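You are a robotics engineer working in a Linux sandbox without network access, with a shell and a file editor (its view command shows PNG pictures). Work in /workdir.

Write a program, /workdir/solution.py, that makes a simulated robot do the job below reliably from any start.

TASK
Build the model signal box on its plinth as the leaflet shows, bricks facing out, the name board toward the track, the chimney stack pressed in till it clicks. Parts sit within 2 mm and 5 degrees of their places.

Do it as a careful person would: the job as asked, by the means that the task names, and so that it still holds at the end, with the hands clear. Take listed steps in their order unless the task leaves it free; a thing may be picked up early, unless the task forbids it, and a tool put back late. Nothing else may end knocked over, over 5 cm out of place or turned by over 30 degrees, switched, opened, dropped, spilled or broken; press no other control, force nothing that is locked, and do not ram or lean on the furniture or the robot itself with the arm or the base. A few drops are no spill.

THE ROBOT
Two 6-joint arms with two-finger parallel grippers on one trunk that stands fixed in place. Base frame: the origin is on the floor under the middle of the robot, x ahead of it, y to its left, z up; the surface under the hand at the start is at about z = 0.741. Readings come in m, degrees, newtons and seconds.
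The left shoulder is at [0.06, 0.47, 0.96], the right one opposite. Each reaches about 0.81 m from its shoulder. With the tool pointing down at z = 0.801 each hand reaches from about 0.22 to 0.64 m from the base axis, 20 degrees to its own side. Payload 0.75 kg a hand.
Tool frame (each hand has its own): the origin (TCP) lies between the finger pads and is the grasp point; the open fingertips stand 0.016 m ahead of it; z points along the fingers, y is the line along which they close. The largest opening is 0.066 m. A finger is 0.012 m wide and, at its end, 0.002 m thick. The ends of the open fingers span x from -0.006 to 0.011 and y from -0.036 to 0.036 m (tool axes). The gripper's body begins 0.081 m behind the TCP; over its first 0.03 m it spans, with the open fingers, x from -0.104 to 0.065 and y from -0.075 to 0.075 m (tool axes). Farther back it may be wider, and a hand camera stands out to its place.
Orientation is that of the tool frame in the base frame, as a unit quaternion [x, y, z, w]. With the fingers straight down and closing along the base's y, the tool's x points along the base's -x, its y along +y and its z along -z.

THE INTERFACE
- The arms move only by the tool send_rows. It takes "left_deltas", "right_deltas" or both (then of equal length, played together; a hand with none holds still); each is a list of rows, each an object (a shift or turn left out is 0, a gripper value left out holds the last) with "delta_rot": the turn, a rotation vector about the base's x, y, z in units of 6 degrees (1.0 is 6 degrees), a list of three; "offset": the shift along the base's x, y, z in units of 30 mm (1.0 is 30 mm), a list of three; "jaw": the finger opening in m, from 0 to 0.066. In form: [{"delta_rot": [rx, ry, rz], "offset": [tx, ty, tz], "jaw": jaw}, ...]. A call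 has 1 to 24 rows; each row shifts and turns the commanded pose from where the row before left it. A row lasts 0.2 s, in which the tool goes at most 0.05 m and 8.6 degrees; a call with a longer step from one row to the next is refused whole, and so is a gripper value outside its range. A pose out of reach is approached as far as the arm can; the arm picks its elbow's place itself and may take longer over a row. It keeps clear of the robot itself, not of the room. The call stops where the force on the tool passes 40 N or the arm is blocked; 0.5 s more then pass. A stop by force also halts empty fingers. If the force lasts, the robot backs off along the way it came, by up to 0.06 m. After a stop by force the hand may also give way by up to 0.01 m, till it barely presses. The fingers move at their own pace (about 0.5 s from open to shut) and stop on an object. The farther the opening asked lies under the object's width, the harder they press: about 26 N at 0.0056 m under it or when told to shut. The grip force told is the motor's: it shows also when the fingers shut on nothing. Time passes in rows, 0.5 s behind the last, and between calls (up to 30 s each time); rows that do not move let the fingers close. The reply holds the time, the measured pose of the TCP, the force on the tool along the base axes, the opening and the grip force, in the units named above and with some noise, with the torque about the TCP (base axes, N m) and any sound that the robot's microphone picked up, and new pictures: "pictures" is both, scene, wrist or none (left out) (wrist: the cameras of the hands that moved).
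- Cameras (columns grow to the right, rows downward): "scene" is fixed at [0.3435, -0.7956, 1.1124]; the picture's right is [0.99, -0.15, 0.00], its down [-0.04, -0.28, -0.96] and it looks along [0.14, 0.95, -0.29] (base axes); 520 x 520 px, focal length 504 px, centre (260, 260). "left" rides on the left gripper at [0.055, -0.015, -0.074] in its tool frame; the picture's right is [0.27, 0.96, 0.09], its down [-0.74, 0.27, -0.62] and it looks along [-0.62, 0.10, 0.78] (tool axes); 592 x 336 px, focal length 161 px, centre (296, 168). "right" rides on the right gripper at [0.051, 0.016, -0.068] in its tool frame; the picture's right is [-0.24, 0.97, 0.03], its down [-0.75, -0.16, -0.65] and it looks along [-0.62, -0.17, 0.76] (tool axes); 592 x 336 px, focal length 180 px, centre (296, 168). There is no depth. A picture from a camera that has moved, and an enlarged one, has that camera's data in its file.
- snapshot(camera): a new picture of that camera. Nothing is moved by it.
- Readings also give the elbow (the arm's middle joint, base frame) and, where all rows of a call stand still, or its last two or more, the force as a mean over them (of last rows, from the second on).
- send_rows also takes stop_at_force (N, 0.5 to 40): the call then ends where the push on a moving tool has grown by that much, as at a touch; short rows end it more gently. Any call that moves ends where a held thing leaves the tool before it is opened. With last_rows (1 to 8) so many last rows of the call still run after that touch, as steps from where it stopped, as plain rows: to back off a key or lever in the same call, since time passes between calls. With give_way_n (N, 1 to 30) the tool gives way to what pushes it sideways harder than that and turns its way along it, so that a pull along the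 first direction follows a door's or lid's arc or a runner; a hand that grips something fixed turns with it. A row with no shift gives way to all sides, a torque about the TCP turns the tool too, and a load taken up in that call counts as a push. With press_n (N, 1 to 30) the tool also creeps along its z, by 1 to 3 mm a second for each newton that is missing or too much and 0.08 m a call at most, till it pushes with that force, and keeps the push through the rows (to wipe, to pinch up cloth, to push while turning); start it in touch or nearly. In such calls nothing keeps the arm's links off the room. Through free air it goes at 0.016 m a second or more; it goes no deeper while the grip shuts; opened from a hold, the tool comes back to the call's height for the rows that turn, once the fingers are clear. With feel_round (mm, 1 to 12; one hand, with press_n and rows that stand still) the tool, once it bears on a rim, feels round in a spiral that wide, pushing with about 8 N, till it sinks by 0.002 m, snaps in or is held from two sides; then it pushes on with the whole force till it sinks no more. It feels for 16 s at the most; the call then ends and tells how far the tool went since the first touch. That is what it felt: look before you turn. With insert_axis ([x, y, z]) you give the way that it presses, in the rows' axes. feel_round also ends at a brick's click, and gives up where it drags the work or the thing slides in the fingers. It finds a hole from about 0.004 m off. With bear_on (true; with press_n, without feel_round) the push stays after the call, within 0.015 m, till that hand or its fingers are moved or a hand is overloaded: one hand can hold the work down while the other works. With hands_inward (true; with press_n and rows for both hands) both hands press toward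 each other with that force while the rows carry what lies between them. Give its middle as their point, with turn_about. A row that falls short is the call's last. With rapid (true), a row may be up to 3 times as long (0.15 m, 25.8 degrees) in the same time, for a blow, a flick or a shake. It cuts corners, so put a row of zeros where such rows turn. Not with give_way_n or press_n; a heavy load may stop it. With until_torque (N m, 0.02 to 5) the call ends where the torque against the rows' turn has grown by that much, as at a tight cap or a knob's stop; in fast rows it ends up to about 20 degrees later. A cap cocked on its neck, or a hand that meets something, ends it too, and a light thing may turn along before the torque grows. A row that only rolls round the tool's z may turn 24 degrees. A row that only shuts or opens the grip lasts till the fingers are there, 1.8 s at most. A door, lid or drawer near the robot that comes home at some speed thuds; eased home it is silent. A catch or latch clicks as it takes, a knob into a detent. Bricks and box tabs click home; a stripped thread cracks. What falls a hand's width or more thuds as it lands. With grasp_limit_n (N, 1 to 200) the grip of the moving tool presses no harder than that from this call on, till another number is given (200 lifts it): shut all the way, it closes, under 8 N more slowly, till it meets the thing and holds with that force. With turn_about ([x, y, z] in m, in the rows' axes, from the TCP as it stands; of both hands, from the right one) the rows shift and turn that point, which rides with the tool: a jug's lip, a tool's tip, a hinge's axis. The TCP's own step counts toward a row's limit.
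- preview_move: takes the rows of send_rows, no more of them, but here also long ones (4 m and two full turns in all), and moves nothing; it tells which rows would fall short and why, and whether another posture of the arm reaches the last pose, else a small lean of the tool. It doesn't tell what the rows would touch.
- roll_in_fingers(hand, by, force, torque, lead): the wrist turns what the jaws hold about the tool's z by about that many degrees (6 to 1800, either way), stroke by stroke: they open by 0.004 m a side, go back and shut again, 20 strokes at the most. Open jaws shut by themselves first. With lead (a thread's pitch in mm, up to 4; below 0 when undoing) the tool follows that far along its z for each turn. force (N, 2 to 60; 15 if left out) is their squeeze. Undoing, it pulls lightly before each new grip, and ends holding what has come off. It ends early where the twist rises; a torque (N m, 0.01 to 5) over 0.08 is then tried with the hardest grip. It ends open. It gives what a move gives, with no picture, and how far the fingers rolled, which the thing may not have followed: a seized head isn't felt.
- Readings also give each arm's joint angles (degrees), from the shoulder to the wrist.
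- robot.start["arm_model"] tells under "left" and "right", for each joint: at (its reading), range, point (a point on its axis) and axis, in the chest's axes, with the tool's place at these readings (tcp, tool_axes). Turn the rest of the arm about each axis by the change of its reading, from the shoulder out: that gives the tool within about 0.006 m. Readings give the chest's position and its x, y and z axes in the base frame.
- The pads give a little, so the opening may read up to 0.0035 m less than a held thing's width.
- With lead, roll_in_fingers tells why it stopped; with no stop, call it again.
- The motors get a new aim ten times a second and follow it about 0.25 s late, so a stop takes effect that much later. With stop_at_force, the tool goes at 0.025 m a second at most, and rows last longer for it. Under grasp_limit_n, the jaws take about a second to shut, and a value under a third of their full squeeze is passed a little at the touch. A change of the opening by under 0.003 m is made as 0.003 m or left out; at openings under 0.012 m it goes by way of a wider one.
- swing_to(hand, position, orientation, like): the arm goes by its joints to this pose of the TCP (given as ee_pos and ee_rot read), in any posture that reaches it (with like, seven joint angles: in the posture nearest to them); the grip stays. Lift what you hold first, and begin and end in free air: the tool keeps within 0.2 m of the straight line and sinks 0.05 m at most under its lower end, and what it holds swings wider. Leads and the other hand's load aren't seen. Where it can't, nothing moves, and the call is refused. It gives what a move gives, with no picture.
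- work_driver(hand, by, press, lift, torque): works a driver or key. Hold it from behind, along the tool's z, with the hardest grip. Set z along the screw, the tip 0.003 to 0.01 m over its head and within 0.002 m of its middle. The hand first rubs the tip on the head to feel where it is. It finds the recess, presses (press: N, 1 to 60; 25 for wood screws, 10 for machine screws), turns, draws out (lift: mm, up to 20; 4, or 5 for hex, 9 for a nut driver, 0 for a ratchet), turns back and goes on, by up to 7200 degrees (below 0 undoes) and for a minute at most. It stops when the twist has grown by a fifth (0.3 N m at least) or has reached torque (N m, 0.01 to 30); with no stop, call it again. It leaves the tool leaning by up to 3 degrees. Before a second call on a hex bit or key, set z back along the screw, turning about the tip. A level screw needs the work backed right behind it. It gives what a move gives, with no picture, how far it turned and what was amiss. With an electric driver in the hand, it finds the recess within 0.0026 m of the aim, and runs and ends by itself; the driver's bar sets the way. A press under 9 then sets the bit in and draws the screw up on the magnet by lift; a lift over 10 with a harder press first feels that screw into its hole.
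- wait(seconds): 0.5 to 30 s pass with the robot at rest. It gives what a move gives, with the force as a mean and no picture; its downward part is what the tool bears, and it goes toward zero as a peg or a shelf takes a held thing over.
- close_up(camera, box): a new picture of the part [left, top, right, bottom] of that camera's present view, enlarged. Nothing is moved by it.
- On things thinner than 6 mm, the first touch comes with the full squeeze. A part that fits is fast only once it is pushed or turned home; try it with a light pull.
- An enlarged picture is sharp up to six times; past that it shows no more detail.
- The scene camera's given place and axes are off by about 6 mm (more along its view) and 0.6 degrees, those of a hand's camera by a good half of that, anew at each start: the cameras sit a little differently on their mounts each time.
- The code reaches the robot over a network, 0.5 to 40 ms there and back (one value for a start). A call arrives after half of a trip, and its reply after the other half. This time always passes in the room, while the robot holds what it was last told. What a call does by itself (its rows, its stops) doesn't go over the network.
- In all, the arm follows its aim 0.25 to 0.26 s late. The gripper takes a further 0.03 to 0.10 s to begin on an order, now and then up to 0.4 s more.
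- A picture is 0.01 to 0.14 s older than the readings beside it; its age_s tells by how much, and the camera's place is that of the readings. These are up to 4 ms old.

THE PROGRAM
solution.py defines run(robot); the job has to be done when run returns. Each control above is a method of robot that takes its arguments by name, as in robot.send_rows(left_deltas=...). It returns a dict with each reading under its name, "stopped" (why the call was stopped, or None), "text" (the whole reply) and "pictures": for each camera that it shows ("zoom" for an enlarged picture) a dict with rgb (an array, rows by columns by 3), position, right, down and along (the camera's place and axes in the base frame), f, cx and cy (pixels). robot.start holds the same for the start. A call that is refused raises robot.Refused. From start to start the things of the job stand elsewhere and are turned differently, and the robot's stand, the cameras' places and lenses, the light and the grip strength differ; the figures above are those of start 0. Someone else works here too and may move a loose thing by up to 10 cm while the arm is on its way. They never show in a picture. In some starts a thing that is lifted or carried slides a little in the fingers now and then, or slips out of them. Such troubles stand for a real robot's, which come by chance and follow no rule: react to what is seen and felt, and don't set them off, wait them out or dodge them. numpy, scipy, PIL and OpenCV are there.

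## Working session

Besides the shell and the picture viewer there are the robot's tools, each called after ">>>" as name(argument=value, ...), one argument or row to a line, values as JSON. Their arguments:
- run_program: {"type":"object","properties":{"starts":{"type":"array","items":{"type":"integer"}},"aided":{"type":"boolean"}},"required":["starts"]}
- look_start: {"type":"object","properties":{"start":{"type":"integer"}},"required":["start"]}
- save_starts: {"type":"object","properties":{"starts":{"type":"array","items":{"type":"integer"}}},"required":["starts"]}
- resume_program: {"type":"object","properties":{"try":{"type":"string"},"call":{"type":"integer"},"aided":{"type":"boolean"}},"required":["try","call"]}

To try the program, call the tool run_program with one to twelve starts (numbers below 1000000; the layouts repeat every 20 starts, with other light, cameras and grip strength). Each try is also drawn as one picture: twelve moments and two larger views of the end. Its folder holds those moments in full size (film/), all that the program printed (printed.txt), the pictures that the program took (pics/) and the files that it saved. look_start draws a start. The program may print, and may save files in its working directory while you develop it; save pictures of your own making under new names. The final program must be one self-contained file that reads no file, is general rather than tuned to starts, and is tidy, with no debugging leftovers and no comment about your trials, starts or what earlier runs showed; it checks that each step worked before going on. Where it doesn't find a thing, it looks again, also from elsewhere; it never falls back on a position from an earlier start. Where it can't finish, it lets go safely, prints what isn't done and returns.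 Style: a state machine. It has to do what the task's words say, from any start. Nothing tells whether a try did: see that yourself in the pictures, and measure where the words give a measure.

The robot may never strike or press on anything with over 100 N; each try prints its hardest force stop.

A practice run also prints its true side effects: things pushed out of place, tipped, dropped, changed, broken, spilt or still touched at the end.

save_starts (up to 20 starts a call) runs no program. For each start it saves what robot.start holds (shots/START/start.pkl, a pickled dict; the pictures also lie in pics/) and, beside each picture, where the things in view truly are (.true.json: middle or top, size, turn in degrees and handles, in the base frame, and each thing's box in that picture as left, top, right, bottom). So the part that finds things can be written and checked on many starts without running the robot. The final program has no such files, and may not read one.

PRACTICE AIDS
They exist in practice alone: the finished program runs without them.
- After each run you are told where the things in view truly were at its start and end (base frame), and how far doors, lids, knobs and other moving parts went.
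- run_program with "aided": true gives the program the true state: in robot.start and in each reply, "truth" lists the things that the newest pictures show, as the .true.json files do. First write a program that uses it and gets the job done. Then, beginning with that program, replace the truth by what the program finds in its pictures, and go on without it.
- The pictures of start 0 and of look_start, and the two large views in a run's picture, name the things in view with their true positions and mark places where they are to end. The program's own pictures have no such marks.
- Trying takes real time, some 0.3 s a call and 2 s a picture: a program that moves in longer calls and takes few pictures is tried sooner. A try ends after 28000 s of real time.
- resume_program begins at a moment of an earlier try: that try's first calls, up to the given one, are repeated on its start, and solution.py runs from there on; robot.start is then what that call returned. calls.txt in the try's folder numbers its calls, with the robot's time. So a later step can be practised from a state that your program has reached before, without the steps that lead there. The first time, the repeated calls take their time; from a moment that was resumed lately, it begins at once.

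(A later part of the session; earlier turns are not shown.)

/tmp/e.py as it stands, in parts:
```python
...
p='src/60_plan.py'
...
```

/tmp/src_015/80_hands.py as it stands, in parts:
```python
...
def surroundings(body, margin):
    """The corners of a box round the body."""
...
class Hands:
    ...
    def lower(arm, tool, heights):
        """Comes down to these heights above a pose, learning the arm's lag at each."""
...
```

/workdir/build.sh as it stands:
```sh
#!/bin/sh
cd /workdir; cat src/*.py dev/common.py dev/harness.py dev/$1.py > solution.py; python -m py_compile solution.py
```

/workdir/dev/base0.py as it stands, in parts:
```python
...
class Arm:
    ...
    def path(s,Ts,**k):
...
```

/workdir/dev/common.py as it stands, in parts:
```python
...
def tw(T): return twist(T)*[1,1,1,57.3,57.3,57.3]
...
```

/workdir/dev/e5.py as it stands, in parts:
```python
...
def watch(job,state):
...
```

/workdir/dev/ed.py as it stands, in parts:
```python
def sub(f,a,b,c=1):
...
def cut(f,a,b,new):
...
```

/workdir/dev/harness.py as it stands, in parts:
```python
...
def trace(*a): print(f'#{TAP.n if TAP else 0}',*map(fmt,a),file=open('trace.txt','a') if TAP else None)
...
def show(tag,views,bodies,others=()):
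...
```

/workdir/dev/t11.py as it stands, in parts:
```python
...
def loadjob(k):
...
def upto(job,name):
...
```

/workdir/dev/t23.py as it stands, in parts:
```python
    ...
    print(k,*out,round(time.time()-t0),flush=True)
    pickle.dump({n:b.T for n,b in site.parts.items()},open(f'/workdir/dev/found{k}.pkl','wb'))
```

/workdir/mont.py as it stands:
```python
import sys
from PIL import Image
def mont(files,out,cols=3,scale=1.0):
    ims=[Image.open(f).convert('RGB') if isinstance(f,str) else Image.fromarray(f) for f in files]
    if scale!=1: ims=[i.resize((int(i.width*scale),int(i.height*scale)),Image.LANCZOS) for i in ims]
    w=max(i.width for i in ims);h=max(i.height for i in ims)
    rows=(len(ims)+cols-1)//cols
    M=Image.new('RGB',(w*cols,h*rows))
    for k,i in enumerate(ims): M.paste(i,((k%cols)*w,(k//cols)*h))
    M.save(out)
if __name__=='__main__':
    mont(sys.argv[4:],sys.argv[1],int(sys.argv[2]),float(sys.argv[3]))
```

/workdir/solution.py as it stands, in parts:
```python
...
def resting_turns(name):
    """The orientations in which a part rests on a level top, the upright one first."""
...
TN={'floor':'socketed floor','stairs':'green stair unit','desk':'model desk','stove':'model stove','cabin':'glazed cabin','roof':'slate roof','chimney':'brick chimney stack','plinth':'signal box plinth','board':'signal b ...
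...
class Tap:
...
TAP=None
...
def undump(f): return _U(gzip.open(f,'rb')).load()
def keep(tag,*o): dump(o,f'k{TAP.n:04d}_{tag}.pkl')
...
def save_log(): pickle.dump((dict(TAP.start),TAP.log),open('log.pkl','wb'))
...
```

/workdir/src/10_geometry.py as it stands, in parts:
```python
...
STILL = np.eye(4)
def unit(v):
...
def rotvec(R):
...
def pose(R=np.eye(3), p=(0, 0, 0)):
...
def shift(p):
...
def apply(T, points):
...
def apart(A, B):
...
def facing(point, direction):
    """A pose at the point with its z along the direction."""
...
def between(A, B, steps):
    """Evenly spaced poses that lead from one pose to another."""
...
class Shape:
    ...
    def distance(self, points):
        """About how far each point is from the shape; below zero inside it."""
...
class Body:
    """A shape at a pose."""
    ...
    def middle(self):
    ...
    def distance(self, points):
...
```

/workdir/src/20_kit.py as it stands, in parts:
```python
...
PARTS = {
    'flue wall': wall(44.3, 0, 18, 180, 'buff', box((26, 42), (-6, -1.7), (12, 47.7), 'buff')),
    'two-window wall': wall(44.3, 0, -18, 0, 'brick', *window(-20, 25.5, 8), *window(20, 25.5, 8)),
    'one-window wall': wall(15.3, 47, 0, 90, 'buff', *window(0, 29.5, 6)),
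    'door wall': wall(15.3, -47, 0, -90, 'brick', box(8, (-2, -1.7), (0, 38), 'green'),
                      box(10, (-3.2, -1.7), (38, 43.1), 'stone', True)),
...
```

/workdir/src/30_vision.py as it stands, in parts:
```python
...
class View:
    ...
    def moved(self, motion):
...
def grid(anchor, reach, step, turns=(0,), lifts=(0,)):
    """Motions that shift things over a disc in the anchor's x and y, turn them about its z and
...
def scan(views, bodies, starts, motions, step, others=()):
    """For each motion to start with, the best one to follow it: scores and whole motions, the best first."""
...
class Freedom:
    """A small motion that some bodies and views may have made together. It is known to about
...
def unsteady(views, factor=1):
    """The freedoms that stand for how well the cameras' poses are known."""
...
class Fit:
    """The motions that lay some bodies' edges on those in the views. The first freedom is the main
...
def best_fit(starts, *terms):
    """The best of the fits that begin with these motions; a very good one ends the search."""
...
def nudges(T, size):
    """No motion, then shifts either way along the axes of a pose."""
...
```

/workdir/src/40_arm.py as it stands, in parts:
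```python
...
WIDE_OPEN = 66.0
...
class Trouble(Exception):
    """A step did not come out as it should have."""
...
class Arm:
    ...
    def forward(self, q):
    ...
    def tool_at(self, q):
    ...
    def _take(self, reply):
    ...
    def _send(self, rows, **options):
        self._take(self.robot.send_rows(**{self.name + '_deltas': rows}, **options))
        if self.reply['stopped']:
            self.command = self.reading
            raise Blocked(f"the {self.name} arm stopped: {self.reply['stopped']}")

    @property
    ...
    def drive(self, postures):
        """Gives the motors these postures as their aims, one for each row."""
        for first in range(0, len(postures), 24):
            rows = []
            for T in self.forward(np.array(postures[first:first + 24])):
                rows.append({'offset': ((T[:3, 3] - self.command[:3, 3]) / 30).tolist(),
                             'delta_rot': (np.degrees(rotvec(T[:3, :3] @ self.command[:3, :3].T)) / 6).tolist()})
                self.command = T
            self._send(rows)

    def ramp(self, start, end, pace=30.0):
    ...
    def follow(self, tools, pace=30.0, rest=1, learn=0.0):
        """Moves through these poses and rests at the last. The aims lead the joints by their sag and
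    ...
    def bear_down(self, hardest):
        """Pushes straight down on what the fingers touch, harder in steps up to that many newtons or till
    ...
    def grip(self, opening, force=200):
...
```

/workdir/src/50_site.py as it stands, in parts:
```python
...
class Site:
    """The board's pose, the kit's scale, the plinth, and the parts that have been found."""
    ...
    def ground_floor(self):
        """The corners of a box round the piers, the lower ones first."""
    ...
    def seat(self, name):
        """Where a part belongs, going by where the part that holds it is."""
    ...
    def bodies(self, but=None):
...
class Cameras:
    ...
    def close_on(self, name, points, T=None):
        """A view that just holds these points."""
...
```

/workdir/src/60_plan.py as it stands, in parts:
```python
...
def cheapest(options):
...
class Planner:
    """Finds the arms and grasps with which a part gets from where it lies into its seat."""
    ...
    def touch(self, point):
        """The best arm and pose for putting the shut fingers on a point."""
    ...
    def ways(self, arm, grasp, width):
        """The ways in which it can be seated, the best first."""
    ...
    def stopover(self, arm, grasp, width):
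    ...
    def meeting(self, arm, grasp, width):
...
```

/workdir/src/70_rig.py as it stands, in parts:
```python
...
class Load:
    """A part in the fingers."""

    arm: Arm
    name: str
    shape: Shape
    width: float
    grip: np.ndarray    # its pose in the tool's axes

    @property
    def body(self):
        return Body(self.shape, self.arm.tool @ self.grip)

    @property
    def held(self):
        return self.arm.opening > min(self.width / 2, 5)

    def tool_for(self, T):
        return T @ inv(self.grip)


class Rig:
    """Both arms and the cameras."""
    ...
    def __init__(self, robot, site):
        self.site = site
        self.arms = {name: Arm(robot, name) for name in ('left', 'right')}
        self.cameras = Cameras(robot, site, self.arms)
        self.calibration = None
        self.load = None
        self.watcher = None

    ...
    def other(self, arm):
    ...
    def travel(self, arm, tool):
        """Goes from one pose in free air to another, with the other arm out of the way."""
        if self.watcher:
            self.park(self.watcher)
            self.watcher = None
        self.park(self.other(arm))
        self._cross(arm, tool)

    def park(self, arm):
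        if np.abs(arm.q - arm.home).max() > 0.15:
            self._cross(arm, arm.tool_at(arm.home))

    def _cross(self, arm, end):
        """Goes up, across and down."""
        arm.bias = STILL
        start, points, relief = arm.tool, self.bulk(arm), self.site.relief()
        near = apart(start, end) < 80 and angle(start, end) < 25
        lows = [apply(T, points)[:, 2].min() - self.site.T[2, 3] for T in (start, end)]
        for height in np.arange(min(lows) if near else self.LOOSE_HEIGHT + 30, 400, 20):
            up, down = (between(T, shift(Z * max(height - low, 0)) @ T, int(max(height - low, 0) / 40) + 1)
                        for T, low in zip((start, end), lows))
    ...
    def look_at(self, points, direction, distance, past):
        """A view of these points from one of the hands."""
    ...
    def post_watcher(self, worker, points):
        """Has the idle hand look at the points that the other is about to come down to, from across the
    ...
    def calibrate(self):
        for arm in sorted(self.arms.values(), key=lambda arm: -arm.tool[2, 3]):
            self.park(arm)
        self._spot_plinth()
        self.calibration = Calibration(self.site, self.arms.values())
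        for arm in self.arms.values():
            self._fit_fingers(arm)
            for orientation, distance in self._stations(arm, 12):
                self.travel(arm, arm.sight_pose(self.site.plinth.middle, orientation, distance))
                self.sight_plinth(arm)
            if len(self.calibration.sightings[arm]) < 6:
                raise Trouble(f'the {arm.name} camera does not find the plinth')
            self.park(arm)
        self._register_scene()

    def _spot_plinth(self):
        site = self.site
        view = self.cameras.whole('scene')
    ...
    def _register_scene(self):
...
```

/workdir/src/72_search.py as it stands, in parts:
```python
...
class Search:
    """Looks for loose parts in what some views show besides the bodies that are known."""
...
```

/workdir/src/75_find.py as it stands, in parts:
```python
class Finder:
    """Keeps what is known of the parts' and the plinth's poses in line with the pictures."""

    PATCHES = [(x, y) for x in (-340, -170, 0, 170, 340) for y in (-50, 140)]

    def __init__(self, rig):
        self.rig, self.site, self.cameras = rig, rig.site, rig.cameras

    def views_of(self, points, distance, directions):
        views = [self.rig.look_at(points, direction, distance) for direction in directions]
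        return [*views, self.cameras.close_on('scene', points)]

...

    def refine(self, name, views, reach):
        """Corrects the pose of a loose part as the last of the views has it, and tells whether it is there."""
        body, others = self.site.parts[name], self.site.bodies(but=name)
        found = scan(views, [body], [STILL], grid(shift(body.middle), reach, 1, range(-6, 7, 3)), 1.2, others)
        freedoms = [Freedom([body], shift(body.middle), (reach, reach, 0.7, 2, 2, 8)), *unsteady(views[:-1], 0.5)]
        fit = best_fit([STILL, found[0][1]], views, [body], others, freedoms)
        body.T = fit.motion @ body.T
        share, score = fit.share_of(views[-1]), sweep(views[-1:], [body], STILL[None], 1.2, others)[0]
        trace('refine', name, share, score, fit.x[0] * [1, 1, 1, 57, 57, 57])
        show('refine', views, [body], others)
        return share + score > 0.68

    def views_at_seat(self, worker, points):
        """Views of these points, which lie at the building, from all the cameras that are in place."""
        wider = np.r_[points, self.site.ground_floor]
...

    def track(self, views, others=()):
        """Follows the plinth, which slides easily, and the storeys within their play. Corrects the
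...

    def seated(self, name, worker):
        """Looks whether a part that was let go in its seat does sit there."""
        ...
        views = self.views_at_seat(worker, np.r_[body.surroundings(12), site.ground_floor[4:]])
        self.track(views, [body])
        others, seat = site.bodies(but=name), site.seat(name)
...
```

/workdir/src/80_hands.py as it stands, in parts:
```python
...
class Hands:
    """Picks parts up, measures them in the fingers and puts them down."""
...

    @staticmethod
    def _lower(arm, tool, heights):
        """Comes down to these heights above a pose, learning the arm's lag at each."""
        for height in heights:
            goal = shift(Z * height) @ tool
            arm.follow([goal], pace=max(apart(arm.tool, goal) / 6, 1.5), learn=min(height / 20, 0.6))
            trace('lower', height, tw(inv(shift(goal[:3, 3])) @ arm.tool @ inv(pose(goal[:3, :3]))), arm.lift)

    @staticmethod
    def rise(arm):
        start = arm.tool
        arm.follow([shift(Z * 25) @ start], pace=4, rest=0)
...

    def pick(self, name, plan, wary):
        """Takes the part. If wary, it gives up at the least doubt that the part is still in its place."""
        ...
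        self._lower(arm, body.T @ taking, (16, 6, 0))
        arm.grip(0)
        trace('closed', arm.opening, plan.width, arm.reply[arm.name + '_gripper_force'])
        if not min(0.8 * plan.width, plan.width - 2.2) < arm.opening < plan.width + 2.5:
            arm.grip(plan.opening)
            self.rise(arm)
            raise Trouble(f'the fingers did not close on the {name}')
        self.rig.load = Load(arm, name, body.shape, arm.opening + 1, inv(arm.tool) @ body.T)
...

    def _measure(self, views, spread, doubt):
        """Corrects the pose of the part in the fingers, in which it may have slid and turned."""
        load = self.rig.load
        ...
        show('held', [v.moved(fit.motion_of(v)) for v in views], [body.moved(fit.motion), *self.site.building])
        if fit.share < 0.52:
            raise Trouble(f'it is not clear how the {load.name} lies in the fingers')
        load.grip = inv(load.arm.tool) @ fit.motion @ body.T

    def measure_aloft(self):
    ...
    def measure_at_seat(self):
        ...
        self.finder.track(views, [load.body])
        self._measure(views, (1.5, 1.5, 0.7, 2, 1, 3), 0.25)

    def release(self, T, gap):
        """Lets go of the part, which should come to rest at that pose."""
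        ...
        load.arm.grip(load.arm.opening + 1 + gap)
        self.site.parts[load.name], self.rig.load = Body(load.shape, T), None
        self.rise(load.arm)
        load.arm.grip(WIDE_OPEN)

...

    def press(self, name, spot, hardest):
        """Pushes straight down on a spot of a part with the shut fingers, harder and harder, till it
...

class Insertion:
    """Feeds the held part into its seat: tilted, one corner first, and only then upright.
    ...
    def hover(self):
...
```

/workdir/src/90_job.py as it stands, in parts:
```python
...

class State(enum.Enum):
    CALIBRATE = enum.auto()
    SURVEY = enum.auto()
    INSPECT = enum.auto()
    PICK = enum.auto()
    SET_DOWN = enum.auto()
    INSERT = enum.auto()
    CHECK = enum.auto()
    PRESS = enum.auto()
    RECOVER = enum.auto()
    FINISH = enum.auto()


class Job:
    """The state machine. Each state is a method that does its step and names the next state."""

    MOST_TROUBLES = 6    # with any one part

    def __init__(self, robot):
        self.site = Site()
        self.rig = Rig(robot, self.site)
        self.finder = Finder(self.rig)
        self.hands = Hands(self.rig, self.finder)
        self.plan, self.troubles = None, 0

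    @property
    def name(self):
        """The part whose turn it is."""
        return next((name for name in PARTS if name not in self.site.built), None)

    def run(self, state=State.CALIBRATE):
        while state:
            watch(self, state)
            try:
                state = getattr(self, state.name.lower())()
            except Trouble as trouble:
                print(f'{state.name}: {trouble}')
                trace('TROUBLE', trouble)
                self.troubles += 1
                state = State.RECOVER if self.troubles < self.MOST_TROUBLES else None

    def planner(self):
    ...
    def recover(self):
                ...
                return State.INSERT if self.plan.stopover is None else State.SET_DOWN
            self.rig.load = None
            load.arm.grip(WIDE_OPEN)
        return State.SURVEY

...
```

```bash
cd /workdir/dev && export OMP_NUM_THREADS=1 && python - <<'E'
import sys; sys.path.insert(0,'/workdir/dev')
from ed import *
f='src/75_find.py'
cut(f,'    PATCHES =','    def refine','''    PATCHES = [(x, y, 0) for x in (-340, -170, 0, 170, 340) for y in (-50, 140)]
    SIDES = np.array([(-0.3, -0.6, 1), (0.4, 0.4, 1)])
    EASIEST_FIRST = ('roof', 'floor', 'cabin', 'stairs', 'lever frame', 'stove', 'two-window wall', 'flue wall',
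                     'desk', 'door wall', 'chimney', 'one-window wall')
    SURE, FAIR = 1.3, 0.92    # qualities of a match

    def __init__(self, rig):
        self.rig, self.site, self.cameras = rig, rig.site, rig.cameras
        self.last_seen = {}      # of the parts that have been lost
        self.plainness = {}      # how well the scene camera has shown each part where it now is

    def views_of(self, points, distance, directions, past=()):
        views = [self.rig.look_at(points, direction, distance, past) for direction in directions]
        return [*views, self.cameras.close_on('scene', points)]

    # The loose parts

    def note(self, name, T):
        self.site.parts[name] = Body(self.site.shapes[name], T)
        self.plainness[name] = -1

    def lose(self, name, body):
        self.site.parts.pop(name, None)
        self.last_seen[name] = np.r_[body.middle[:2], self.site.T[2, 3]]

    def take_stock(self):
        """Has the scene camera look whether anything has been moved."""
        site = self.site
        self.rig.park_all()
        board = self._slide_of([site.board], site.bodies()[1:])
        site.T = site.table.T = site.board.T = site.racks.T = board @ site.T
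        self.find_plinth()
        for name in [name for name in site.parts if name not in site.built]:
            body = site.parts[name]
            view = self.cameras.close_on('scene', body.surroundings(30))
            wobble = grid(facing(body.middle, view.T[:3, 2]), 4, 1)
            plainness = scan([view], [body], [STILL], wobble, 1.2, site.bodies(but=name))[0][0]
            trace('  stock', name, plainness, self.plainness[name])
            if plainness < self.plainness[name] - 0.25:
                self.lose(name, body)
            self.plainness[name] = plainness

    def survey(self, needed):
        """Looks for the parts that have been lost round where they were. For those that are needed, it goes on
        to look everywhere, and then again from other sides."""
        site = self.site
        while self.last_seen:
            self._seek(self._overview([self.last_seen.popitem()[1]], 135, self.SIDES))
        for sides in (self.SIDES, self.SIDES * (-2, 1, 1)):
            if set(needed) - set(site.parts):
                self._seek(self._overview(apply(site.T, self.PATCHES), 105, sides))

    def _overview(self, centres, half, sides):
        corners = list(itertools.product((-half, half), (-half, half), (-10, 30)))
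        return [view for centre in centres for view in self.views_of(centre + corners, 300, sides @ self.site.T[:3, :3].T)]

    def _seek(self, views):
        """Looks in these views for all the parts that are missing; at a doubtful one, it looks closely."""
        site = self.site
        wanted = [name for name in self.EASIEST_FIRST if name not in site.parts]
        while wanted:
            name, search = wanted[0], Search(site, views, site.bodies())
            spots, twins = search.spots(name, 8), self._twins(name, wanted)
            for _ in range(3):
                match = first = search.match(name, spots, twins)
                if 0.45 < match.quality < self.SURE:
                    match = self._examine(match.name, match.T, [name, *twins])
                trace('seek', name, match.name, first.quality, match.quality, apply(inv(site.T), match.T[:3, 3]))
                spots = [spot for spot in spots if Body(site.shapes[name], first.T).distance(spot[None])[0] > 12]
                if match.quality > self.FAIR:
                    self.note(name := match.name, match.T)
                    self.last_seen.pop(name, None)
                if name in site.parts or not spots:
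                    break
            wanted.remove(name)

    @staticmethod
    def _twins(name, others):
        return [other for other in others if other != name and PARTS[other].foot == PARTS[name].foot]

    def _examine(self, name, T, twins):
        """The best match in close views of both faces of a part that is thought to be at this pose."""
        site, body = self.site, Body(self.site.shapes[name], T)
        face = unit(T[:3, 1] * (1, 1, 0) + 0.01 * X)
        directions = [Z + sign * (0.9 * face + 0.35 * np.cross(Z, face)) for sign in (1, -1)]
        past = [other for other in site.building if other.distance(body.middle[None])[0] > 30]
        views = self.views_of(body.surroundings(18), 140 + body.shape.radius, directions, past)
        search = Search(site, views, site.bodies(but=name))
        match = search.match(name, [body.middle], twins, hunches=[T])
        if match.quality < self.SURE - 0.2:
            match = max(match, search.match(name, [body.middle], twins, Search.LEANS))
        show('examine', views, [Body(site.shapes[match.name], match.T)], site.bodies(but=name))
        return match

    def inspect(self, name):
        """Makes sure that a part is the one it was taken for, and finds just how it lies."""
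        site = self.site
        twins = self._twins(name, set(site.parts) - set(site.built))
        match = self._examine(name, site.parts[name].T, twins)
        if match.name != name and match.quality > self.FAIR:
            elsewhere = site.parts[match.name].T
            self.note(match.name, match.T)
            self.note(name, elsewhere)
            match = self._examine(name, elsewhere, twins)
        trace('inspect', name, match.name, match.quality, tw(inv(site.parts[name].T) @ match.T))
        if match.name != name or match.quality < self.FAIR:
            self.lose(name, site.parts[name])
            raise Trouble(f'the {name} is not where it was')
        self.note(name, match.T)

''')
sub(f,'''    def views_at_seat''','''    # The building

    def _slide_of(self, bodies, others):
        """How the bodies have slid, as the scene camera shows it; no motion unless that is plain."""
        anchor = bodies[0].T
        views = [self.cameras.close_on('scene', bodies[0].surroundings(60))]
        freedoms = [Freedom(bodies, anchor, (30, 30, 0.01, 0.01, 0.01, 10)), *unsteady(views)]
        as_it_was = Fit(views, bodies, others, unsteady(views), (4, 3, 2)).share
        if as_it_was < 0.72:
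            found = scan(views, bodies[:1], grid(anchor, 0, 1, range(-36, 37, 12)), grid(anchor, 110, 3, range(-6, 6, 2)),
                         3, [*bodies, *others])
            fit = best_fit([STILL, found[0][1]], views, bodies, others, freedoms)
            trace('  slide', as_it_was, fit.share, fit.x[0, [0, 1, 5]] * [1, 1, 57])
            if fit.share > max(as_it_was + 0.1, 0.55):
                return fit.motion
        return STILL

    def find_plinth(self):
        site = self.site
        motion = self._slide_of(site.building, [body for body in site.bodies() if body not in site.building])
        for body in site.building:
            body.T = motion @ body.T

    def views_at_seat''')
cut(f,'    def seated(self','        self.track(views, [body])','''    def seated(self, name, worker=None):
        """Looks whether a part that was let go in its seat does sit there: from where the hands are if one has
        just worked there, else from new places."""
        site, body = self.site, self.site.parts[name]
        points = np.r_[body.surroundings(12), site.ground_floor[4:]]
        if worker:
            views = self.views_at_seat(worker, points)
        else:
            views = self.views_of(points, 230, np.array([(-0.7, -1, 0.8), (0.9, -0.5, 0.8)]) @ site.T[:3, :3].T)
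''')
f='src/70_rig.py'
sub(f,'''        if self.watcher:
            self.park(self.watcher)
            self.watcher = None
        self.park(self.other(arm))
        self._cross(arm, tool)

    def park(self, arm):
        if np.abs(arm.q - arm.home).max() > 0.15:
            self._cross(arm, arm.tool_at(arm.home))

    def _cross(''','''        self.park(self.other(arm))
        self.cross(arm, tool)

    def park(self, arm):
        """Takes an arm out of the way; one that only watches goes first."""
        watcher, self.watcher = self.watcher, None
        for leaving in filter(None, (watcher, arm)):
            if np.abs(leaving.q - leaving.home).max() > 0.15:
                self.cross(leaving, leaving.tool_at(leaving.home))

    def park_all(self):
        for arm in sorted(self.arms.values(), key=lambda arm: -arm.tool[2, 3]):
            self.park(arm)

    def cross(''')
sub(f,'self._cross(arm, tool)','self.cross(arm, tool)')
sub(f,'''        for arm in sorted(self.arms.values(), key=lambda arm: -arm.tool[2, 3]):
            self.park(arm)
        self._spot_plinth()''','''        self.park_all()
        self._spot_plinth()''')
sub('src/40_arm.py','''        self._take(self.robot.send_rows(**{self.name + '_deltas': rows}, **options))
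''','''        try:
            self._take(self.robot.send_rows(**{self.name + '_deltas': rows}, **options))
        except self.robot.Refused as refusal:
            raise Trouble(f'the {self.name} arm refuses a move: {refusal}') from refusal
''')
sub('src/40_arm.py','''            rows = []
            for T in self.forward(np.array(postures[first:first + 24])):
                rows.append({'offset': ((T[:3, 3] - self.command[:3, 3]) / 30).tolist(),
                             'delta_rot': (np.degrees(rotvec(T[:3, :3] @ self.command[:3, :3].T)) / 6).tolist()})
                self.command = T
            self._send(rows)
''','''            poses = [self.command, *self.forward(np.array(postures[first:first + 24]))]
            self._send([{'offset': ((B[:3, 3] - A[:3, 3]) / 30).tolist(),
                         'delta_rot': (np.degrees(rotvec(B[:3, :3] @ A[:3, :3].T)) / 6).tolist()}
                        for A, B in zip(poses, poses[1:])])
            self.command = poses[-1]
''')
f='src/80_hands.py'
sub(f,'''        arm.grip(0)
        trace('closed', arm.opening, plan.width, arm.reply[arm.name + '_gripper_force'])
        if not min(0.8 * plan.width, plan.width - 2.2) < arm.opening < plan.width + 2.5:
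            arm.grip(plan.opening)
            self.rise(arm)
''','''        if not self._close(plan):
            self.rise(arm)
''')
sub(f,'''    def pick(self''','''    @staticmethod
    def _close(plan):
        """Shuts the fingers and tells whether they have the part; if not, they open again."""
        plan.arm.grip(0)
        trace('closed', plan.arm.opening, plan.width)
        if min(0.8 * plan.width, plan.width - 2.2) < plan.arm.opening < plan.width + 3.5:
            return True
        plan.arm.grip(plan.opening)
        return False

    def pick(self''')
sub(f,'''        self.site.parts[load.name], self.rig.load = Body(load.shape, T), None
''','''        self.rig.load = None
        self.finder.note(load.name, T)
''')
cut(f,'    def press(self','class Insertion','''    def hand_over(self, meeting):
        rig, load, plan = self.rig, self.rig.load, meeting.taker
        giver, taker, taking = load.arm, plan.arm, inv(meeting.T) @ plan.pick
        rig.travel(giver, load.tool_for(meeting.T))
        self.measure_aloft()
        rig.cross(taker, load.body.T @ taking @ shift(-Z * 110))
        for short in (60, 35):
            taker.follow([load.body.T @ taking @ shift(-Z * short)], pace=6, learn=0.5)
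        body = load.body
        view = self.cameras.close_on(taker.name, body.surroundings(10))
        fit = best_fit(nudges(body.T, 2), [view], [body], [], [Freedom([body], shift(body.middle), np.repeat((2, 0.3), 3))])
        show('meeting', [view], [body.moved(fit.motion)])
        trace('meeting', fit.share, fit.x[0])
        if fit.share > 0.55:
            taker.bias = inv(fit.motion)
        taker.grip(plan.opening)
        for short in (22, 12, 0):
            taker.follow([body.T @ taking @ shift(-Z * short)], pace=2, learn=short / 50)
            trace('reach', tw(inv(body.T @ taking) @ taker.tool))
        leaving = taker
        if self._close(plan):
            rig.load, leaving = Load(taker, load.name, load.shape, taker.opening + 1, inv(taker.tool) @ body.T), giver
            giver.grip(load.width + 14)
        leaving.follow(between(leaving.tool, leaving.tool @ shift(-Z * 110), 4), pace=8)
        leaving.grip(WIDE_OPEN)
        rig.park(leaving)
        if leaving is taker:
            raise Trouble(f'the other hand did not get hold of the {load.name}')
        self.measure_aloft()

    def press(self, name, hardest):
        """Pushes straight down on the top of a part with the shut fingers, harder and harder, till it
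        clicks. Gives the arm that did it."""
        body = self.site.parts[name]
        top = apply(body.T, Z * body.shape.high[2])
        arm, tool = Planner(self.site, self.rig.arms.values(), name).touch(top)
        touching = inv(shift(top)) @ tool
        self.rig.travel(arm, shift(Z * 40) @ tool)
        self.rig.post_watcher(arm, top[None])
        self._lower(arm, tool, (24,))
        self.finder.seated(name, arm)
        if body.T[2, 2] < 0.98 or apart(body.T, self.site.seat(name)) > PARTS[name].depth:
            raise Trouble(f'the {name} does not stand in its socket')
        arm.grip(0)
        tool = shift(apply(body.T, Z * body.shape.high[2])) @ touching
        for _ in range(4):
            self._lower(arm, tool, (14, 8, 4, -1.5))
            if np.linalg.norm((arm.tool - tool)[:2, 3]) < 1.6:
                arm.bear_down(hardest)
                break
            arm.follow([shift(Z * 22) @ arm.tool], pace=4)
        self.rise(arm)
        arm.grip(WIDE_OPEN)
        return arm


''')
cut('src/90_job.py','class State',None,'''class State(enum.Enum):
    CALIBRATE = enum.auto()
    SURVEY = enum.auto()
    INSPECT = enum.auto()
    PICK = enum.auto()
    CARRY = enum.auto()
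    SET_DOWN = enum.auto()
    HAND_OVER = enum.auto()
    INSERT = enum.auto()
    PRESS = enum.auto()
    CHECK = enum.auto()
    RECOVER = enum.auto()
    FINISH = enum.auto()


class Job:
    """The state machine. Each state is a method that does its step and names the next state."""

    MOST_TROUBLES = 8    # with any one part

    def __init__(self, robot):
        self.site = Site()
        self.rig = Rig(robot, self.site)
        self.finder = Finder(self.rig)
        self.hands = Hands(self.rig, self.finder)
        self.planner = self.step = self.worker = None
        self.troubles = 0
        self.awkward = False    # the part in the fingers would not go in as it is held

    @property
    def name(self):
        """The part whose turn it is."""
        return next((name for name in PARTS if name not in self.site.built), None)

    @property
    def clicked(self):
        return any(arm.clicks for arm in self.rig.arms.values())

    def run(self, state=State.CALIBRATE):
        while state:
            watch(self, state)
            try:
                state = getattr(self, state.name.lower())()
            except Trouble as trouble:
                print(f'{state.name}: {trouble}')
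                trace('TROUBLE', trouble)
                self.troubles += 1
                if state is State.FINISH:
                    break
                state = State.RECOVER if self.troubles < self.MOST_TROUBLES else State.FINISH
        missing = [name for name in PARTS if name not in self.site.built]
        print('Not done: ' + ', '.join(missing) if missing else 'The signal box is built.')

    def calibrate(self):
        self.rig.calibrate()
        self.finder.survey(PARTS)
        return State.SURVEY

    def survey(self):
        self.finder.take_stock()
        self.finder.survey([self.name])
        if self.name not in self.site.parts:
            self.troubles += 2
            raise Trouble(f'the {self.name} is nowhere to be seen')
        return State.INSPECT

    def inspect(self):
        self.finder.inspect(self.name)
        self.planner = Planner(self.site, self.rig.arms.values(), self.name)
        self.step = self.planner.plan(self.site.parts[self.name].T)
        if not self.step:
            raise Trouble(f'neither hand can take the {self.name}')
        trace('=====', self.name, self.step.arm.name, self.step.cost, 'lean', np.degrees(np.arccos(-self.step.pick[2, 2])), 'cant', np.degrees(np.arcsin(self.step.pick[2, 1])), (inv(self.site.parts[self.name].T) @ self.step.pick)[:3, 3])
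        return State.PICK

    def pick(self):
        self.awkward = False
        self.hands.pick(self.name, self.step, self.troubles % 2 == 0)
        return State.CARRY

    def carry(self):
        """Decides where the part goes from the grasp that it has come to be in."""
        load = self.rig.load
        hold = load.arm, inv(load.grip), load.width
        self.step = None if self.awkward else cheapest(self.planner.ways(*hold))
        if not self.step or self.step.cost > Planner.FAIR:
            self.step = cheapest([self.step, self.planner.stopover(*hold)])
        if not self.step or self.step.cost > 2 * Planner.FAIR:
            self.step = cheapest([self.step, self.planner.meeting(*hold)])
        if not self.step:
            raise Trouble(f'the {self.name} can not be put anywhere as it is held')
        trace('carry', type(self.step).__name__, self.step.cost)
        return {Way: State.INSERT, Stopover: State.SET_DOWN, Meeting: State.HAND_OVER}[type(self.step)]

    def set_down(self):
        self.hands.set_down(self.step.T)
        return State.INSPECT

    def hand_over(self):
        self.hands.hand_over(self.step)
        self.awkward = False
        return State.CARRY

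    def insert(self):
        load = self.rig.load
        ways, self.worker = self.planner.ways(load.arm, inv(load.grip), load.width), load.arm
        for arm in self.rig.arms.values():
            arm.clicks = 0
        Insertion(self.hands, ways[0]).hover()
        for attempt in range(6):
            way = ways[attempt // 2 % len(ways)]
            trace('-- attempt', attempt, way.corner, way.shortfall, len(ways))
            if Insertion(self.hands, way).attempt():
                self.hands.release(self.site.seat(self.name) @ way.fold, Planner.RELEASE)
                return State.PRESS if self.name == 'chimney' else State.CHECK
        self.awkward = True
        raise Trouble(f'the {self.name} does not go in')

    def press(self):
        for hardest in (20, 28, 36):
            self.worker = self.hands.press(self.name, hardest)
            if self.clicked:
                return State.CHECK
        raise Trouble(f'the {self.name} does not click')

    def check(self):
        if not (self.finder.seated(self.name, self.worker) or self.finder.seated(self.name)):
            raise Trouble(f'the {self.name} does not sit right')
        self.site.built.append(self.name)
        self.troubles = 0
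        return State.SURVEY if self.name else State.FINISH

    def recover(self):
        load = self.rig.load
        if not self.rig.calibrated:
            return State.CALIBRATE
        if load:
            self.hands.rise(load.arm)
            load.arm.grip(0)
            if load.held:
                self.finder.find_plinth()
                self.hands.measure_aloft()
                return State.CARRY
            self.finder.lose(load.name, load.body)
            self.rig.load = None
        self.rig.park_all()
        for arm in self.rig.arms.values():
            arm.grip(WIDE_OPEN)
        return State.SURVEY

    def finish(self):
        load = self.rig.load
        if load and load.held and (stopover := self.planner.stopover(load.arm, inv(load.grip), load.width)):
            self.hands.set_down(stopover.T)
        self.rig.park_all()


def run(robot):
    Job(robot).run()
''')
sub('src/70_rig.py','''        self.calibration = None
''','''        self.calibration, self.calibrated = None, False
''')
sub('src/70_rig.py','''        self._register_scene()

''','''        self._register_scene()
        self.calibrated = True

''')
E
cat brief.py att.py; cat /tmp/o1 | grep -o '^[0-9]* \|[a-z-]* [0-9:]* [0-9.-]* \*\*[0-9/]*\*\*\|[a-z-]* [0-9:]* \(0\.\|1\.0\)[0-9]*' | tr '\n' ' '; grep -h "REPLY" ../runs/01[78]*/trace.txt | cut -c1-220 | sed 's/^#[0-9]* //' | sort | uniq -c | sort -rn | head -20
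```

```text
import sys,re
for l in open(f'/workdir/runs/{sys.argv[1]}/trace.txt'):
    w=l.split()
    if not l.startswith('#'): continue
    n=int(w[0][1:])
    if len(sys.argv)>2 and not int(sys.argv[2])<=n<=int(sys.argv[3]): continue
    if len(sys.argv)>4 and not re.search(sys.argv[4],l): continue
    l=re.sub(r'\[[^\]]*\]',lambda m:re.sub(r'-?\d+\.\d+',lambda x:f'{float(x[0])+0:.1f}'.replace('-0.0','0').replace('0.0','0') if abs(float(x[0]))<1 else f'{float(x[0]):.1f}',m[0]),' '.join(w))
    print(l[:200])
# usage: att.py runprefix : attempts (nudges) per part
import sys,glob,re,collections
for d in sorted(glob.glob(f'/workdir/runs/{sys.argv[1]}*'),key=lambda d:(d[:17],int(d.split('start')[1]))):
    A=collections.OrderedDict();name=None;slid=0
    for l in open(d+'/trace.txt'):
        if m:=re.search(r'STATE \w+ (.*) t (\d+) cpu (\d+)',l): name=m[1];A.setdefault(name,0);last=m
        if '-- attempt' in l: A[name]+=1
        if m:=re.search(r'slid \S+ \[(\S+) (\S+)',l): slid+=max((float(m[1])**2+float(m[2])**2)**.5-.2,0)
    print(d.split('/')[-1].ljust(16),' '.join(f'{n[:4]}:{a:<2}' for n,a in A.items() if n!='None'),'slid',round(slid),'t',last[2],'cpu',last[3])
0  leve 0:1 1.56 **1/180** flue 0:2 1.00 one- 0:4 1.07 1  2  3  4  leve 0:4 1.57 **0/180** door 0:6 1.14 **4/7** 5  6  7  stov 0:3 1.93 **9/23** desk 0:3 1.13 **546/48** chim 1:7 0.96 8  9  10  11  12  one- 0:1 1.01 13  stai 3:142 0.67 **149/120** 14        5 REPLY None {'heard': 'snap'}
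      2 REPLY stopped in row 1 (right hand): the held thing left the tool; the commanded pose is now the measured one {'stopped in row 1 (right hand)': 'the held thing left the tool; the commanded pose is now the measured o
```

```bash
cd /workdir/dev && export OMP_NUM_THREADS=1 && python - <<'E'
import sys; sys.path.insert(0,'/workdir/dev')
from ed import *
f='src/80_hands.py'
sub(f,'''"""Corrects the pose of the part in the fingers, in which it may have slid and turned."""''','''"""Corrects the pose of the part in the fingers, in which it may have slid and turned. Tells whether
        the views show that clearly."""''')
sub(f,'''        if fit.share < 0.52:
            raise Trouble(f'it is not clear how the {load.name} lies in the fingers')
        load.grip = inv(load.arm.tool) @ fit.motion @ body.T
''','''        if fit.share > 0.52:
            load.grip = inv(load.arm.tool) @ fit.motion @ body.T
        return fit.share > 0.52
''')
sub(f,'''        self._measure(views, (1.5, 1.5, 0.7, 2, 1, 3), 0.25)
''','''        if not self._measure(views, (1.5, 1.5, 0.7, 2, 1, 3), 0.25):
            load.awkward = True
            raise Trouble(f'it is not clear how the {load.name} lies in the fingers')
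''')
sub('src/70_rig.py','''    grip: np.ndarray    # its pose in the tool's axes
''','''    grip: np.ndarray         # its pose in the tool's axes
    awkward: bool = False    # it would not go into its seat from this grip
''')
f='src/90_job.py'
sub(f,"        self.awkward = False    # the part in the fingers would not go in as it is held\n","")
sub(f,"        self.awkward = False\n","",2)
sub(f,"self.awkward","load.awkward",2)
sub(f,'''                self.hands.measure_aloft()
''','''                self.hands.measure_aloft()
                self.planner = Planner(self.site, self.rig.arms.values(), self.name)
''')
E
cat > e6.py <<'E'

RESUME=RESUME_STATE=None
def watch(job,state):
    global JOB
    JOB=job;trace('STATE',state.name,job.name,'t',round(time.time()-T0),'cpu',round(time.process_time()-C0))
    if state.name in('INSPECT','CARRY','RECOVER','PRESS'): keep(state.name,job,TAP.truth)
    if state.name=='RECOVER' and job.name and TAP.truth: trace('TRUTH',{k:v for k,v in TAP.truth.get(TN.get(job.name,job.name),{}).items() if k in('centre','yaw','tilt')})
def run(robot):
    global TAP,T0,C0
    T0,C0=time.time(),time.process_time();TAP=Tap(robot)
    try:
        if RESUME:
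            job,TAP.truth=undump(RESUME);TAP.n=int(os.path.basename(RESUME)[1:5]);job.planner=Planner(job.site,job.rig.arms.values(),job.name);job.run(State[RESUME_STATE or RESUME.split('/')[-1][6:-4]])
        else: Job(TAP).run()
    except Exception: trace('CRASH',traceback.format_exc());raise
    finally: save_log()
E
cd ..; ./build.sh e6; python -m pyflakes solution.py 2>&1 | head
cat > dev/t32.py <<'E'
from t11 import *
# flat walls / odd rests: planner coverage
k=int(sys.argv[1]);rng=np.random.default_rng(k)
for n in PARTS:
    if len(sys.argv)>2 and not any(n.startswith(q) for q in sys.argv[2:]): continue
    job=loadjob(k);upto(job,n);site=job.site;P=Planner(site,job.rig.arms.values(),n);out=[]
    for i,r in enumerate(resting_turns(n)):
        F=[T for T in P.free_poses if abs(T[2,:3]@r[2,:3]-1)<1e-3][:3];t0=time.time()
        out.append(f'{r[2,:3].round(1)+0}: '+' '.join((lambda p:f'{p.cost:.0f}' if p else '**')(P.plan(T)) for T in F)+f' ({time.time()-t0:.0f}s)')
    print(n,len(P.grasps),*out,flush=True)
E
cd dev; python t32.py 3
```

```text
python3.13: No module named pyflakes
flue wall 1686 [0. 0. 1.]: 1 3 0 (0s) [ 0. -1.  0.]: ** ** ** (11s) [0.1 1.  0. ]: 13 13 13 (18s)
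two-window wall 2044 [0. 0. 1.]: 1 4 0 (13s) [ 0. -1.  0.]: 13 13 13 (12s) [0. 1. 0.]: 17 13 14 (9s)
one-window wall 2188 [0. 0. 1.]: 2 6 1 (13s) [ 0. -1.  0.]: 7 14 13 (0s) [0. 1. 0.]: 18 18 11 (1s)
door wall 2188 [0. 0. 1.]: 2 2 2 (0s) [ 0. -1.  0.]: 11 17 17 (13s) [0. 1. 0.]: 17 15 8 (0s)
floor 864 [0. 0. 1.]: 3 5 3 (8s) [ 0.  0. -1.]: 16 14 15 (18s)
stairs 864 [0. 0. 1.]: 4 1 1 (0s) [ 0. -1.  0.]: ** ** ** (6s) [0. 1. 0.]: ** ** ** (0s) [1. 0. 0.]: 7 5 10 (0s)
desk 532 [0. 0. 1.]: 2 2 1 (0s) [ 0. -1.  0.]: 8 9 5 (5s) [-1.  0.  0.]: 7 7 4 (0s) [ 0.  0. -1.]: 17 13 13 (0s)
stove 488 [0. 0. 1.]: 1 1 1 (0s) [ 0. -1.  0.]: 6 4 4 (0s)
lever frame 1108 [0. 0. 1.]: 5 2 2 (0s) [ 0. -1.  0.]: 6 14 13 (8s) [0. 1. 0.]: 18 16 11 (2s)
cabin 1150 [0. 0. 1.]: 0 0 0 (0s) [ 0. -1.  0.]: 10 6 6 (8s) [0. 1. 0.]: 10 8 13 (0s) [ 0.  0. -1.]: 17 14 18 (0s)
roof 864 [0. 0. 1.]: 1 1 1 (0s) [-0.1  0.  -1. ]: 15 13 14 (26s) [ 0.   0.6 -0.8]: ** ** ** (0s)
chimney 520 [0. 0. 1.]: 0 0 0 (0s) [ 0. -1.  0.]: 12 3 5 (5s)
```

>>> run_program(
  starts=[24,25,27,37,20],
  aided=true,
)

```text
start 24: the simulator could not run this start; take another

start 25: the simulator could not run this start; take another

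start 27: the program crashed; ended at 1255 s after 612 calls; force stops 0; side effects: none; picture: runs/022_start27/film.png
truly, at the start (base frame, m): two-window wall middle [0.548, 0.179, 0.784], turned -91.0 degrees; flue wall middle [0.498, 0.177, 0.784], turned -95.0 degrees; door wall middle [0.424, 0.223, 0.784], turned -95.0 degrees; one-window wall middle [0.402, 0.144, 0.784], turned -107.0 degrees; socketed floor middle [0.565, -0.098, 0.768], turned 121.0 degrees; lever frame middle [0.306, -0.343, 0.777], turned 165.0 degrees; model stove middle [0.356, -0.267, 0.78], turned -118.0 degrees; model desk middle [0.439, -0.344, 0.772], turned -130.0 degrees; glazed cabin middle [0.562, -0.245, 0.785], turned 92.0 degrees; slate roof middle [0.439, -0.239, 0.776], turned 123.0 degrees; green stair unit middle [0.508, -0.337, 0.789], turned 6.0 degrees; brick chimney stack middle [0.652, 0.189, 0.756], turned -34.0 degrees; signal box plinth middle [0.432, -0.05, 0.791], turned -95.0 degrees; signal box kit board middle [0.474, -0.054, 0.759], turned -95.0 degrees; blue plug middle [0.582, 0.355, 0.756], turned 85.0 degrees
truly, at the end (base frame, m): two-window wall middle [0.43, -0.029, 0.797], turned -95.0 degrees; flue wall middle [0.468, -0.033, 0.797], turned 85.0 degrees; door wall middle [0.452, 0.016, 0.797], turned 175.0 degrees; one-window wall middle [0.444, -0.078, 0.797], turned -5.0 degrees; socketed floor middle [0.517, -0.034, 0.771], turned -88.0 degrees; lever frame middle [0.306, -0.343, 0.777], turned 165.0 degrees; model stove middle [0.356, -0.267, 0.78], turned -118.0 degrees; model desk middle [0.439, -0.344, 0.772], turned -130.0 degrees; glazed cabin middle [0.562, -0.245, 0.785], turned 92.0 degrees; slate roof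 middle [0.439, -0.239, 0.776], turned 123.0 degrees; green stair unit middle [0.508, -0.337, 0.789], turned 6.0 degrees; brick chimney stack middle [0.652, 0.189, 0.756], turned -34.0 degrees
INSERT: the right arm stopped: stopped in row 22 (right hand): the held thing left the tool; the commanded pose is now the measured one
  return _methods._mean(a, axis=axis, dtype=dtype,
  ret = um.true_divide(
PICK: the right arm refuses a move: row 5 steps farther than a row can; nothing moved
Traceback (most recent call last):
  File "solution.py", line 2615, in run
    else: Job(TAP).run()
          ~~~~~~~~~~~~^^
  File "solution.py", line 2408, in run
    state = getattr(self, state.name.lower())()
  File "solution.py", line 2425, in survey
    self.finder.take_stock()
    ~~~~~~~~~~~~~~~~~~~~~~^^
  File "solution.py", line 1905, in take_stock
    self.rig.park_all()
    ~~~~~~~~~~~~~~~~~^^
  File "solution.py", line 1590, in park_all
    self.park(arm)
    ~~~~~~~~~^^^^^
  File "solution.py", line 1586, in park
    self.cross(leaving, leaving.tool_at(leaving.home))
    ~~~~~~~~~~^^^^^^^^^^^^^^^^^^^^^^^^^^^^^^^^^^^^^^^^
  File "solution.py", line 1606, in cross
    arm.follow([*up, up[-1], down[-1], *down[::-1], end])
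                 ^^
UnboundLocalError: cannot access local variable 'up' where it is not associated with a value

start 37: the simulator could not run this start; take another

start 20: the simulator could not run this start; take another
```

```bash
cd /workdir/dev; ls ../runs | tail -4; free -m; python brief.py 022_start27 0 9999 'STATE|seek|inspect|slide|=====|TROUBLE|carry|SEATED' | cut -c1-130
```

```text
022_start24
022_start25
022_start27
022_start37
               total        used        free      shared  buff/cache   available
Mem:            3984         373        3478          13         369        3611
Swap:              0           0           0
#0 STATE CALIBRATE flue wall t 3 cpu 1
#170 seek roof roof 2.28 2.28 [188.2 23.5 -0.8]
#170 seek floor floor 2.03 2.03 [35.7 136.2 -0.1]
#170 seek cabin cabin 1.62 1.62 [182.7 145.9 0.2]
#170 seek stairs stairs 1.63 1.63 [279.4 100.8 -0.5]
#170 seek lever frame lever frame 1.74 1.74 [303.0 -98.8 -1.2]
#170 seek stove stove 1.99 1.99 [222.8 -55.9 -0.9]
#170 seek two-window wall two-window wall 1.60 1.60 [-238.2 95.1 0.8]
#170 seek flue wall flue wall 1.50 1.50 [-234.8 45.8 0.7]
#170 seek desk desk 1.79 1.79 [292.0 32.9 -0.7]
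#170 seek door wall door wall 1.53 1.53 [-270.4 -31.5 0.7]
#178 seek chimney chimney 1.17 1.43 [-270.6 204.5 -4.6]
#178 seek one-window wall one-window wall 1.52 1.52 [-189.8 -46.7 0.9]
#178 STATE SURVEY flue wall t 1136 cpu 212
#181 slide 0.58 0.65 [-3.6 1.4 0.4]
#194 STATE INSPECT flue wall t 1159 cpu 214
#201 inspect flue wall flue wall 1.50 [-0.1 1.9 0.2 2.1 -0.8 -0.4]
#201 ===== flue wall left 2.71 lean 22.81 cant 2.06 [-2.3 0 30.8]
#201 STATE PICK flue wall t 1174 cpu 217
#216 STATE CARRY flue wall t 1202 cpu 218
#216 carry Way 1.45
#216 STATE INSERT flue wall t 1202 cpu 218
#252 STATE CHECK flue wall t 1291 cpu 222
#255 SEATED flue wall 0.77 0.39 [-0.1 0.2 0 0.5 -0.1 0.2]
#255 STATE SURVEY two-window wall t 1294 cpu 223
#261 slide 0.62 0.69 [-3.7 1.4 0.4]
#273 STATE INSPECT two-window wall t 1319 cpu 224
#280 inspect two-window wall two-window wall 1.82 [0 0.4 -0.4 -0.3 0 -0.1]
#280 ===== two-window wall left 1.49 lean 14.94 cant -0.19 [1.6 0 30.6]
#280 STATE PICK two-window wall t 1334 cpu 227
#296 STATE CARRY two-window wall t 1361 cpu 228
#296 carry Way 0.90
#296 STATE INSERT two-window wall t 1361 cpu 228
#334 STATE CHECK two-window wall t 1456 cpu 231
#337 SEATED two-window wall 0.79 0.68 [-0.3 -0.1 0.3 0.5 -0.3 -0.1]
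#337 STATE SURVEY one-window wall t 1459 cpu 232
#342 slide 0.64 0.69 [-3.5 0.3 0]
#353 STATE INSPECT one-window wall t 1480 cpu 234
#362 inspect one-window wall one-window wall 1.53 [-0.3 0.4 -0.3 -0.3 0.8 0.3]
#362 ===== one-window wall left 4.11 lean 37.35 cant -0.25 [3.6 0 36.5]
#362 STATE PICK one-window wall t 1500 cpu 236
#380 STATE CARRY one-window wall t 1530 cpu 238
#380 carry Way 3.03
#380 STATE INSERT one-window wall t 1530 cpu 238
#429 STATE CHECK one-window wall t 1642 cpu 244
#432 SEATED one-window wall 0.77 0.48 [0.5 0.2 -0.1 0.3 -0.2 0.1]
#432 STATE SURVEY door wall t 1645 cpu 244
#436 slide 0.64 0.70 [-3.4 0.3 0]
#446 STATE INSPECT door wall t 1664 cpu 246
#453 inspect door wall door wall 1.41 [0.1 0.9 0.7 0.1 0 -0.2]
#453 ===== door wall left 1.56 lean 7.50 cant -0.36 [-0.8 0 35.3]
#453 STATE PICK door wall t 1679 cpu 248
#470 STATE CARRY door wall t 1708 cpu 249
#470 carry Way 1.65
#470 STATE INSERT door wall t 1708 cpu 249
#506 STATE CHECK door wall t 1802 cpu 253
#509 SEATED door wall 0.84 0.65 [0.3 0 0.1 0.7 0.3 0.4]
#509 STATE SURVEY floor t 1805 cpu 254
#514 slide 0.64 0.72 [-3.4 0.3 0]
#523 STATE INSPECT floor t 1825 cpu 256
#532 inspect floor floor 2.03 [0.1 -0.1 -0.4 0.2 0 0]
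#532 ===== floor right 7.16 lean 11.88 cant 11.88 [14.7 0 8.3]
#532 STATE PICK floor t 1849 cpu 264
#550 STATE CARRY floor t 1882 cpu 265
#550 carry Way 5.52
#550 STATE INSERT floor t 1882 cpu 266
#551 TROUBLE the right arm stopped: stopped in row 22 (right hand): the held thing left the tool; the commanded pose is now the me
#551 STATE RECOVER floor t 1888 cpu 266
#558 STATE SURVEY floor t 1897 cpu 266
#559 slide 0.65 0.72 [-3.5 0.3 0]
#582 seek floor floor 0.99 1.67 [-21.5 77.5 2.6]
#582 STATE INSPECT floor t 1936 cpu 275
#594 inspect floor floor 1.82 [-1.3 3.3 1.4 0 0 0.3]
#594 ===== floor right 7.98 lean 39.69 cant 13.98 [13.5 -0.5 8.4]
#594 STATE PICK floor t 1969 cpu 283
#606 TROUBLE the right arm refuses a move: row 5 steps farther than a row can; nothing moved
#606 STATE RECOVER floor t 1993 cpu 285
#611 STATE SURVEY floor t 2001 cpu 285
```

```bash
cd /workdir/dev; python brief.py 022_start27 532 620 | grep -v stock | cut -c1-150; dmesg 2>/dev/null | tail -3; tail -n 2 ../runs/022_start2[45]/trace.txt; cat stack.py; python ../mont.py /tmp/a.png 2 0.7 ../runs/022_start27/v05[3-9]*.jpg ../runs/022_start27/v06*.jpg; ls ../runs/022_start27/v05[3-9]*.jpg ../runs/022_start27/v06*.jpg
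```

```text
#532 inspect floor floor 2.03 [0.1 -0.1 -0.4 0.2 0 0]
#532 ===== floor right 7.16 lean 11.88 cant 11.88 [14.7 0 8.3]
#532 STATE PICK floor t 1849 cpu 264
#538 refine floor 0.80 0.80 [0.2 0.3 -0.1 0 -0.1 0.1]
#540 lower 28 [-1.2 -2.0 -0.3 -0.3 0.3 -0.1] 3.70
#541 refine floor 0.89 0.82 [0.3 0.3 0 0 0 -0.1]
#543 lower 16 [-0.1 1.8 1.9 0.3 0.1 -0.1] 3.00
#544 lower 6 [0.4 0.9 1.7 0 -0.2 0] 4.30
#545 lower 0 [0.5 0.9 1.3 0 0 -0.1] 4.10
#546 closed 42.60 47.17
#550 measure 0.94 [0.9 0.9] 0.60 [-0.3 -0.6 3.1 0.8 -0.4 0]
#550 grip vs plan [-0.8 1.8 1.6 1.0 -0.1 0.4]
#550 STATE CARRY floor t 1882 cpu 265
#550 carry Way 5.52
#550 STATE INSERT floor t 1882 cpu 266
#551 REPLY stopped in row 22 (right hand): the held thing left the tool; the commanded pose is now the measured one {'stopped in row 22 (right hand)':
#551 TROUBLE the right arm stopped: stopped in row 22 (right hand): the held thing left the tool; the commanded pose is now the measured one
#551 STATE RECOVER floor t 1888 cpu 266
#551 TRUTH {'centre': [0.5, 0, 0.8], 'yaw': -88.0, 'tilt': 14}
#558 STATE SURVEY floor t 1897 cpu 266
#559 slide 0.65 0.72 [-3.5 0.3 0]
#582 seek floor floor 0.99 1.67 [-21.5 77.5 2.6]
#582 STATE INSPECT floor t 1936 cpu 275
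#594 inspect floor floor 1.82 [-1.3 3.3 1.4 0 0 0.3]
#594 ===== floor right 7.98 lean 39.69 cant 13.98 [13.5 -0.5 8.4]
#594 STATE PICK floor t 1969 cpu 283
#601 refine floor 0.00 nan [0 0 0 0 0 0]
#606 TROUBLE the right arm refuses a move: row 5 steps farther than a row can; nothing moved
#606 STATE RECOVER floor t 1993 cpu 285
#606 TRUTH {'centre': [0.5, 0, 0.8], 'yaw': -88.0, 'tilt': 14}
#611 STATE SURVEY floor t 2001 cpu 285
#611 CRASH Traceback (most recent call last):
==> ../runs/022_start24/trace.txt <==
#167 seek stove stove 1.89 1.89 [252.38 145.96 -0.25]
#167 seek two-window wall two-window wall 1.33 1.33 [-232.90 116.67 -1.11]

==> ../runs/022_start25/trace.txt <==
#171 seek stove stove 2.02 2.02 [235.24 -82.95 0.68]
#171 seek two-window wall two-window wall 1.46 1.46 [-207.13 93.65 0.93]
# usage: stack.py run scale glob...   -> /tmp/a.png
import cv2,numpy as np,sys,glob
fs=[f for g in sys.argv[3:] for f in sorted(glob.glob(f'/workdir/runs/{sys.argv[1]}/v*{g}*.jpg'))]
ims=[cv2.imread(f) for f in fs];w=max(i.shape[1] for i in ims)
im=np.vstack([np.pad(i,((0,0),(0,w-i.shape[1]),(0,0))) for i in ims]);sc=float(sys.argv[2])
cv2.imwrite('/tmp/a.png',cv2.resize(im,None,fx=sc,fy=sc,interpolation=cv2.INTER_AREA));print([f.split('/')[-1] for f in fs])
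../runs/022_start27/v0532_examine.jpg
../runs/022_start27/v0538_refine.jpg
../runs/022_start27/v0541_refine.jpg
../runs/022_start27/v0550_held.jpg
../runs/022_start27/v0582_examine.jpg
../runs/022_start27/v0594_examine.jpg
../runs/022_start27/v0601_refine.jpg
```

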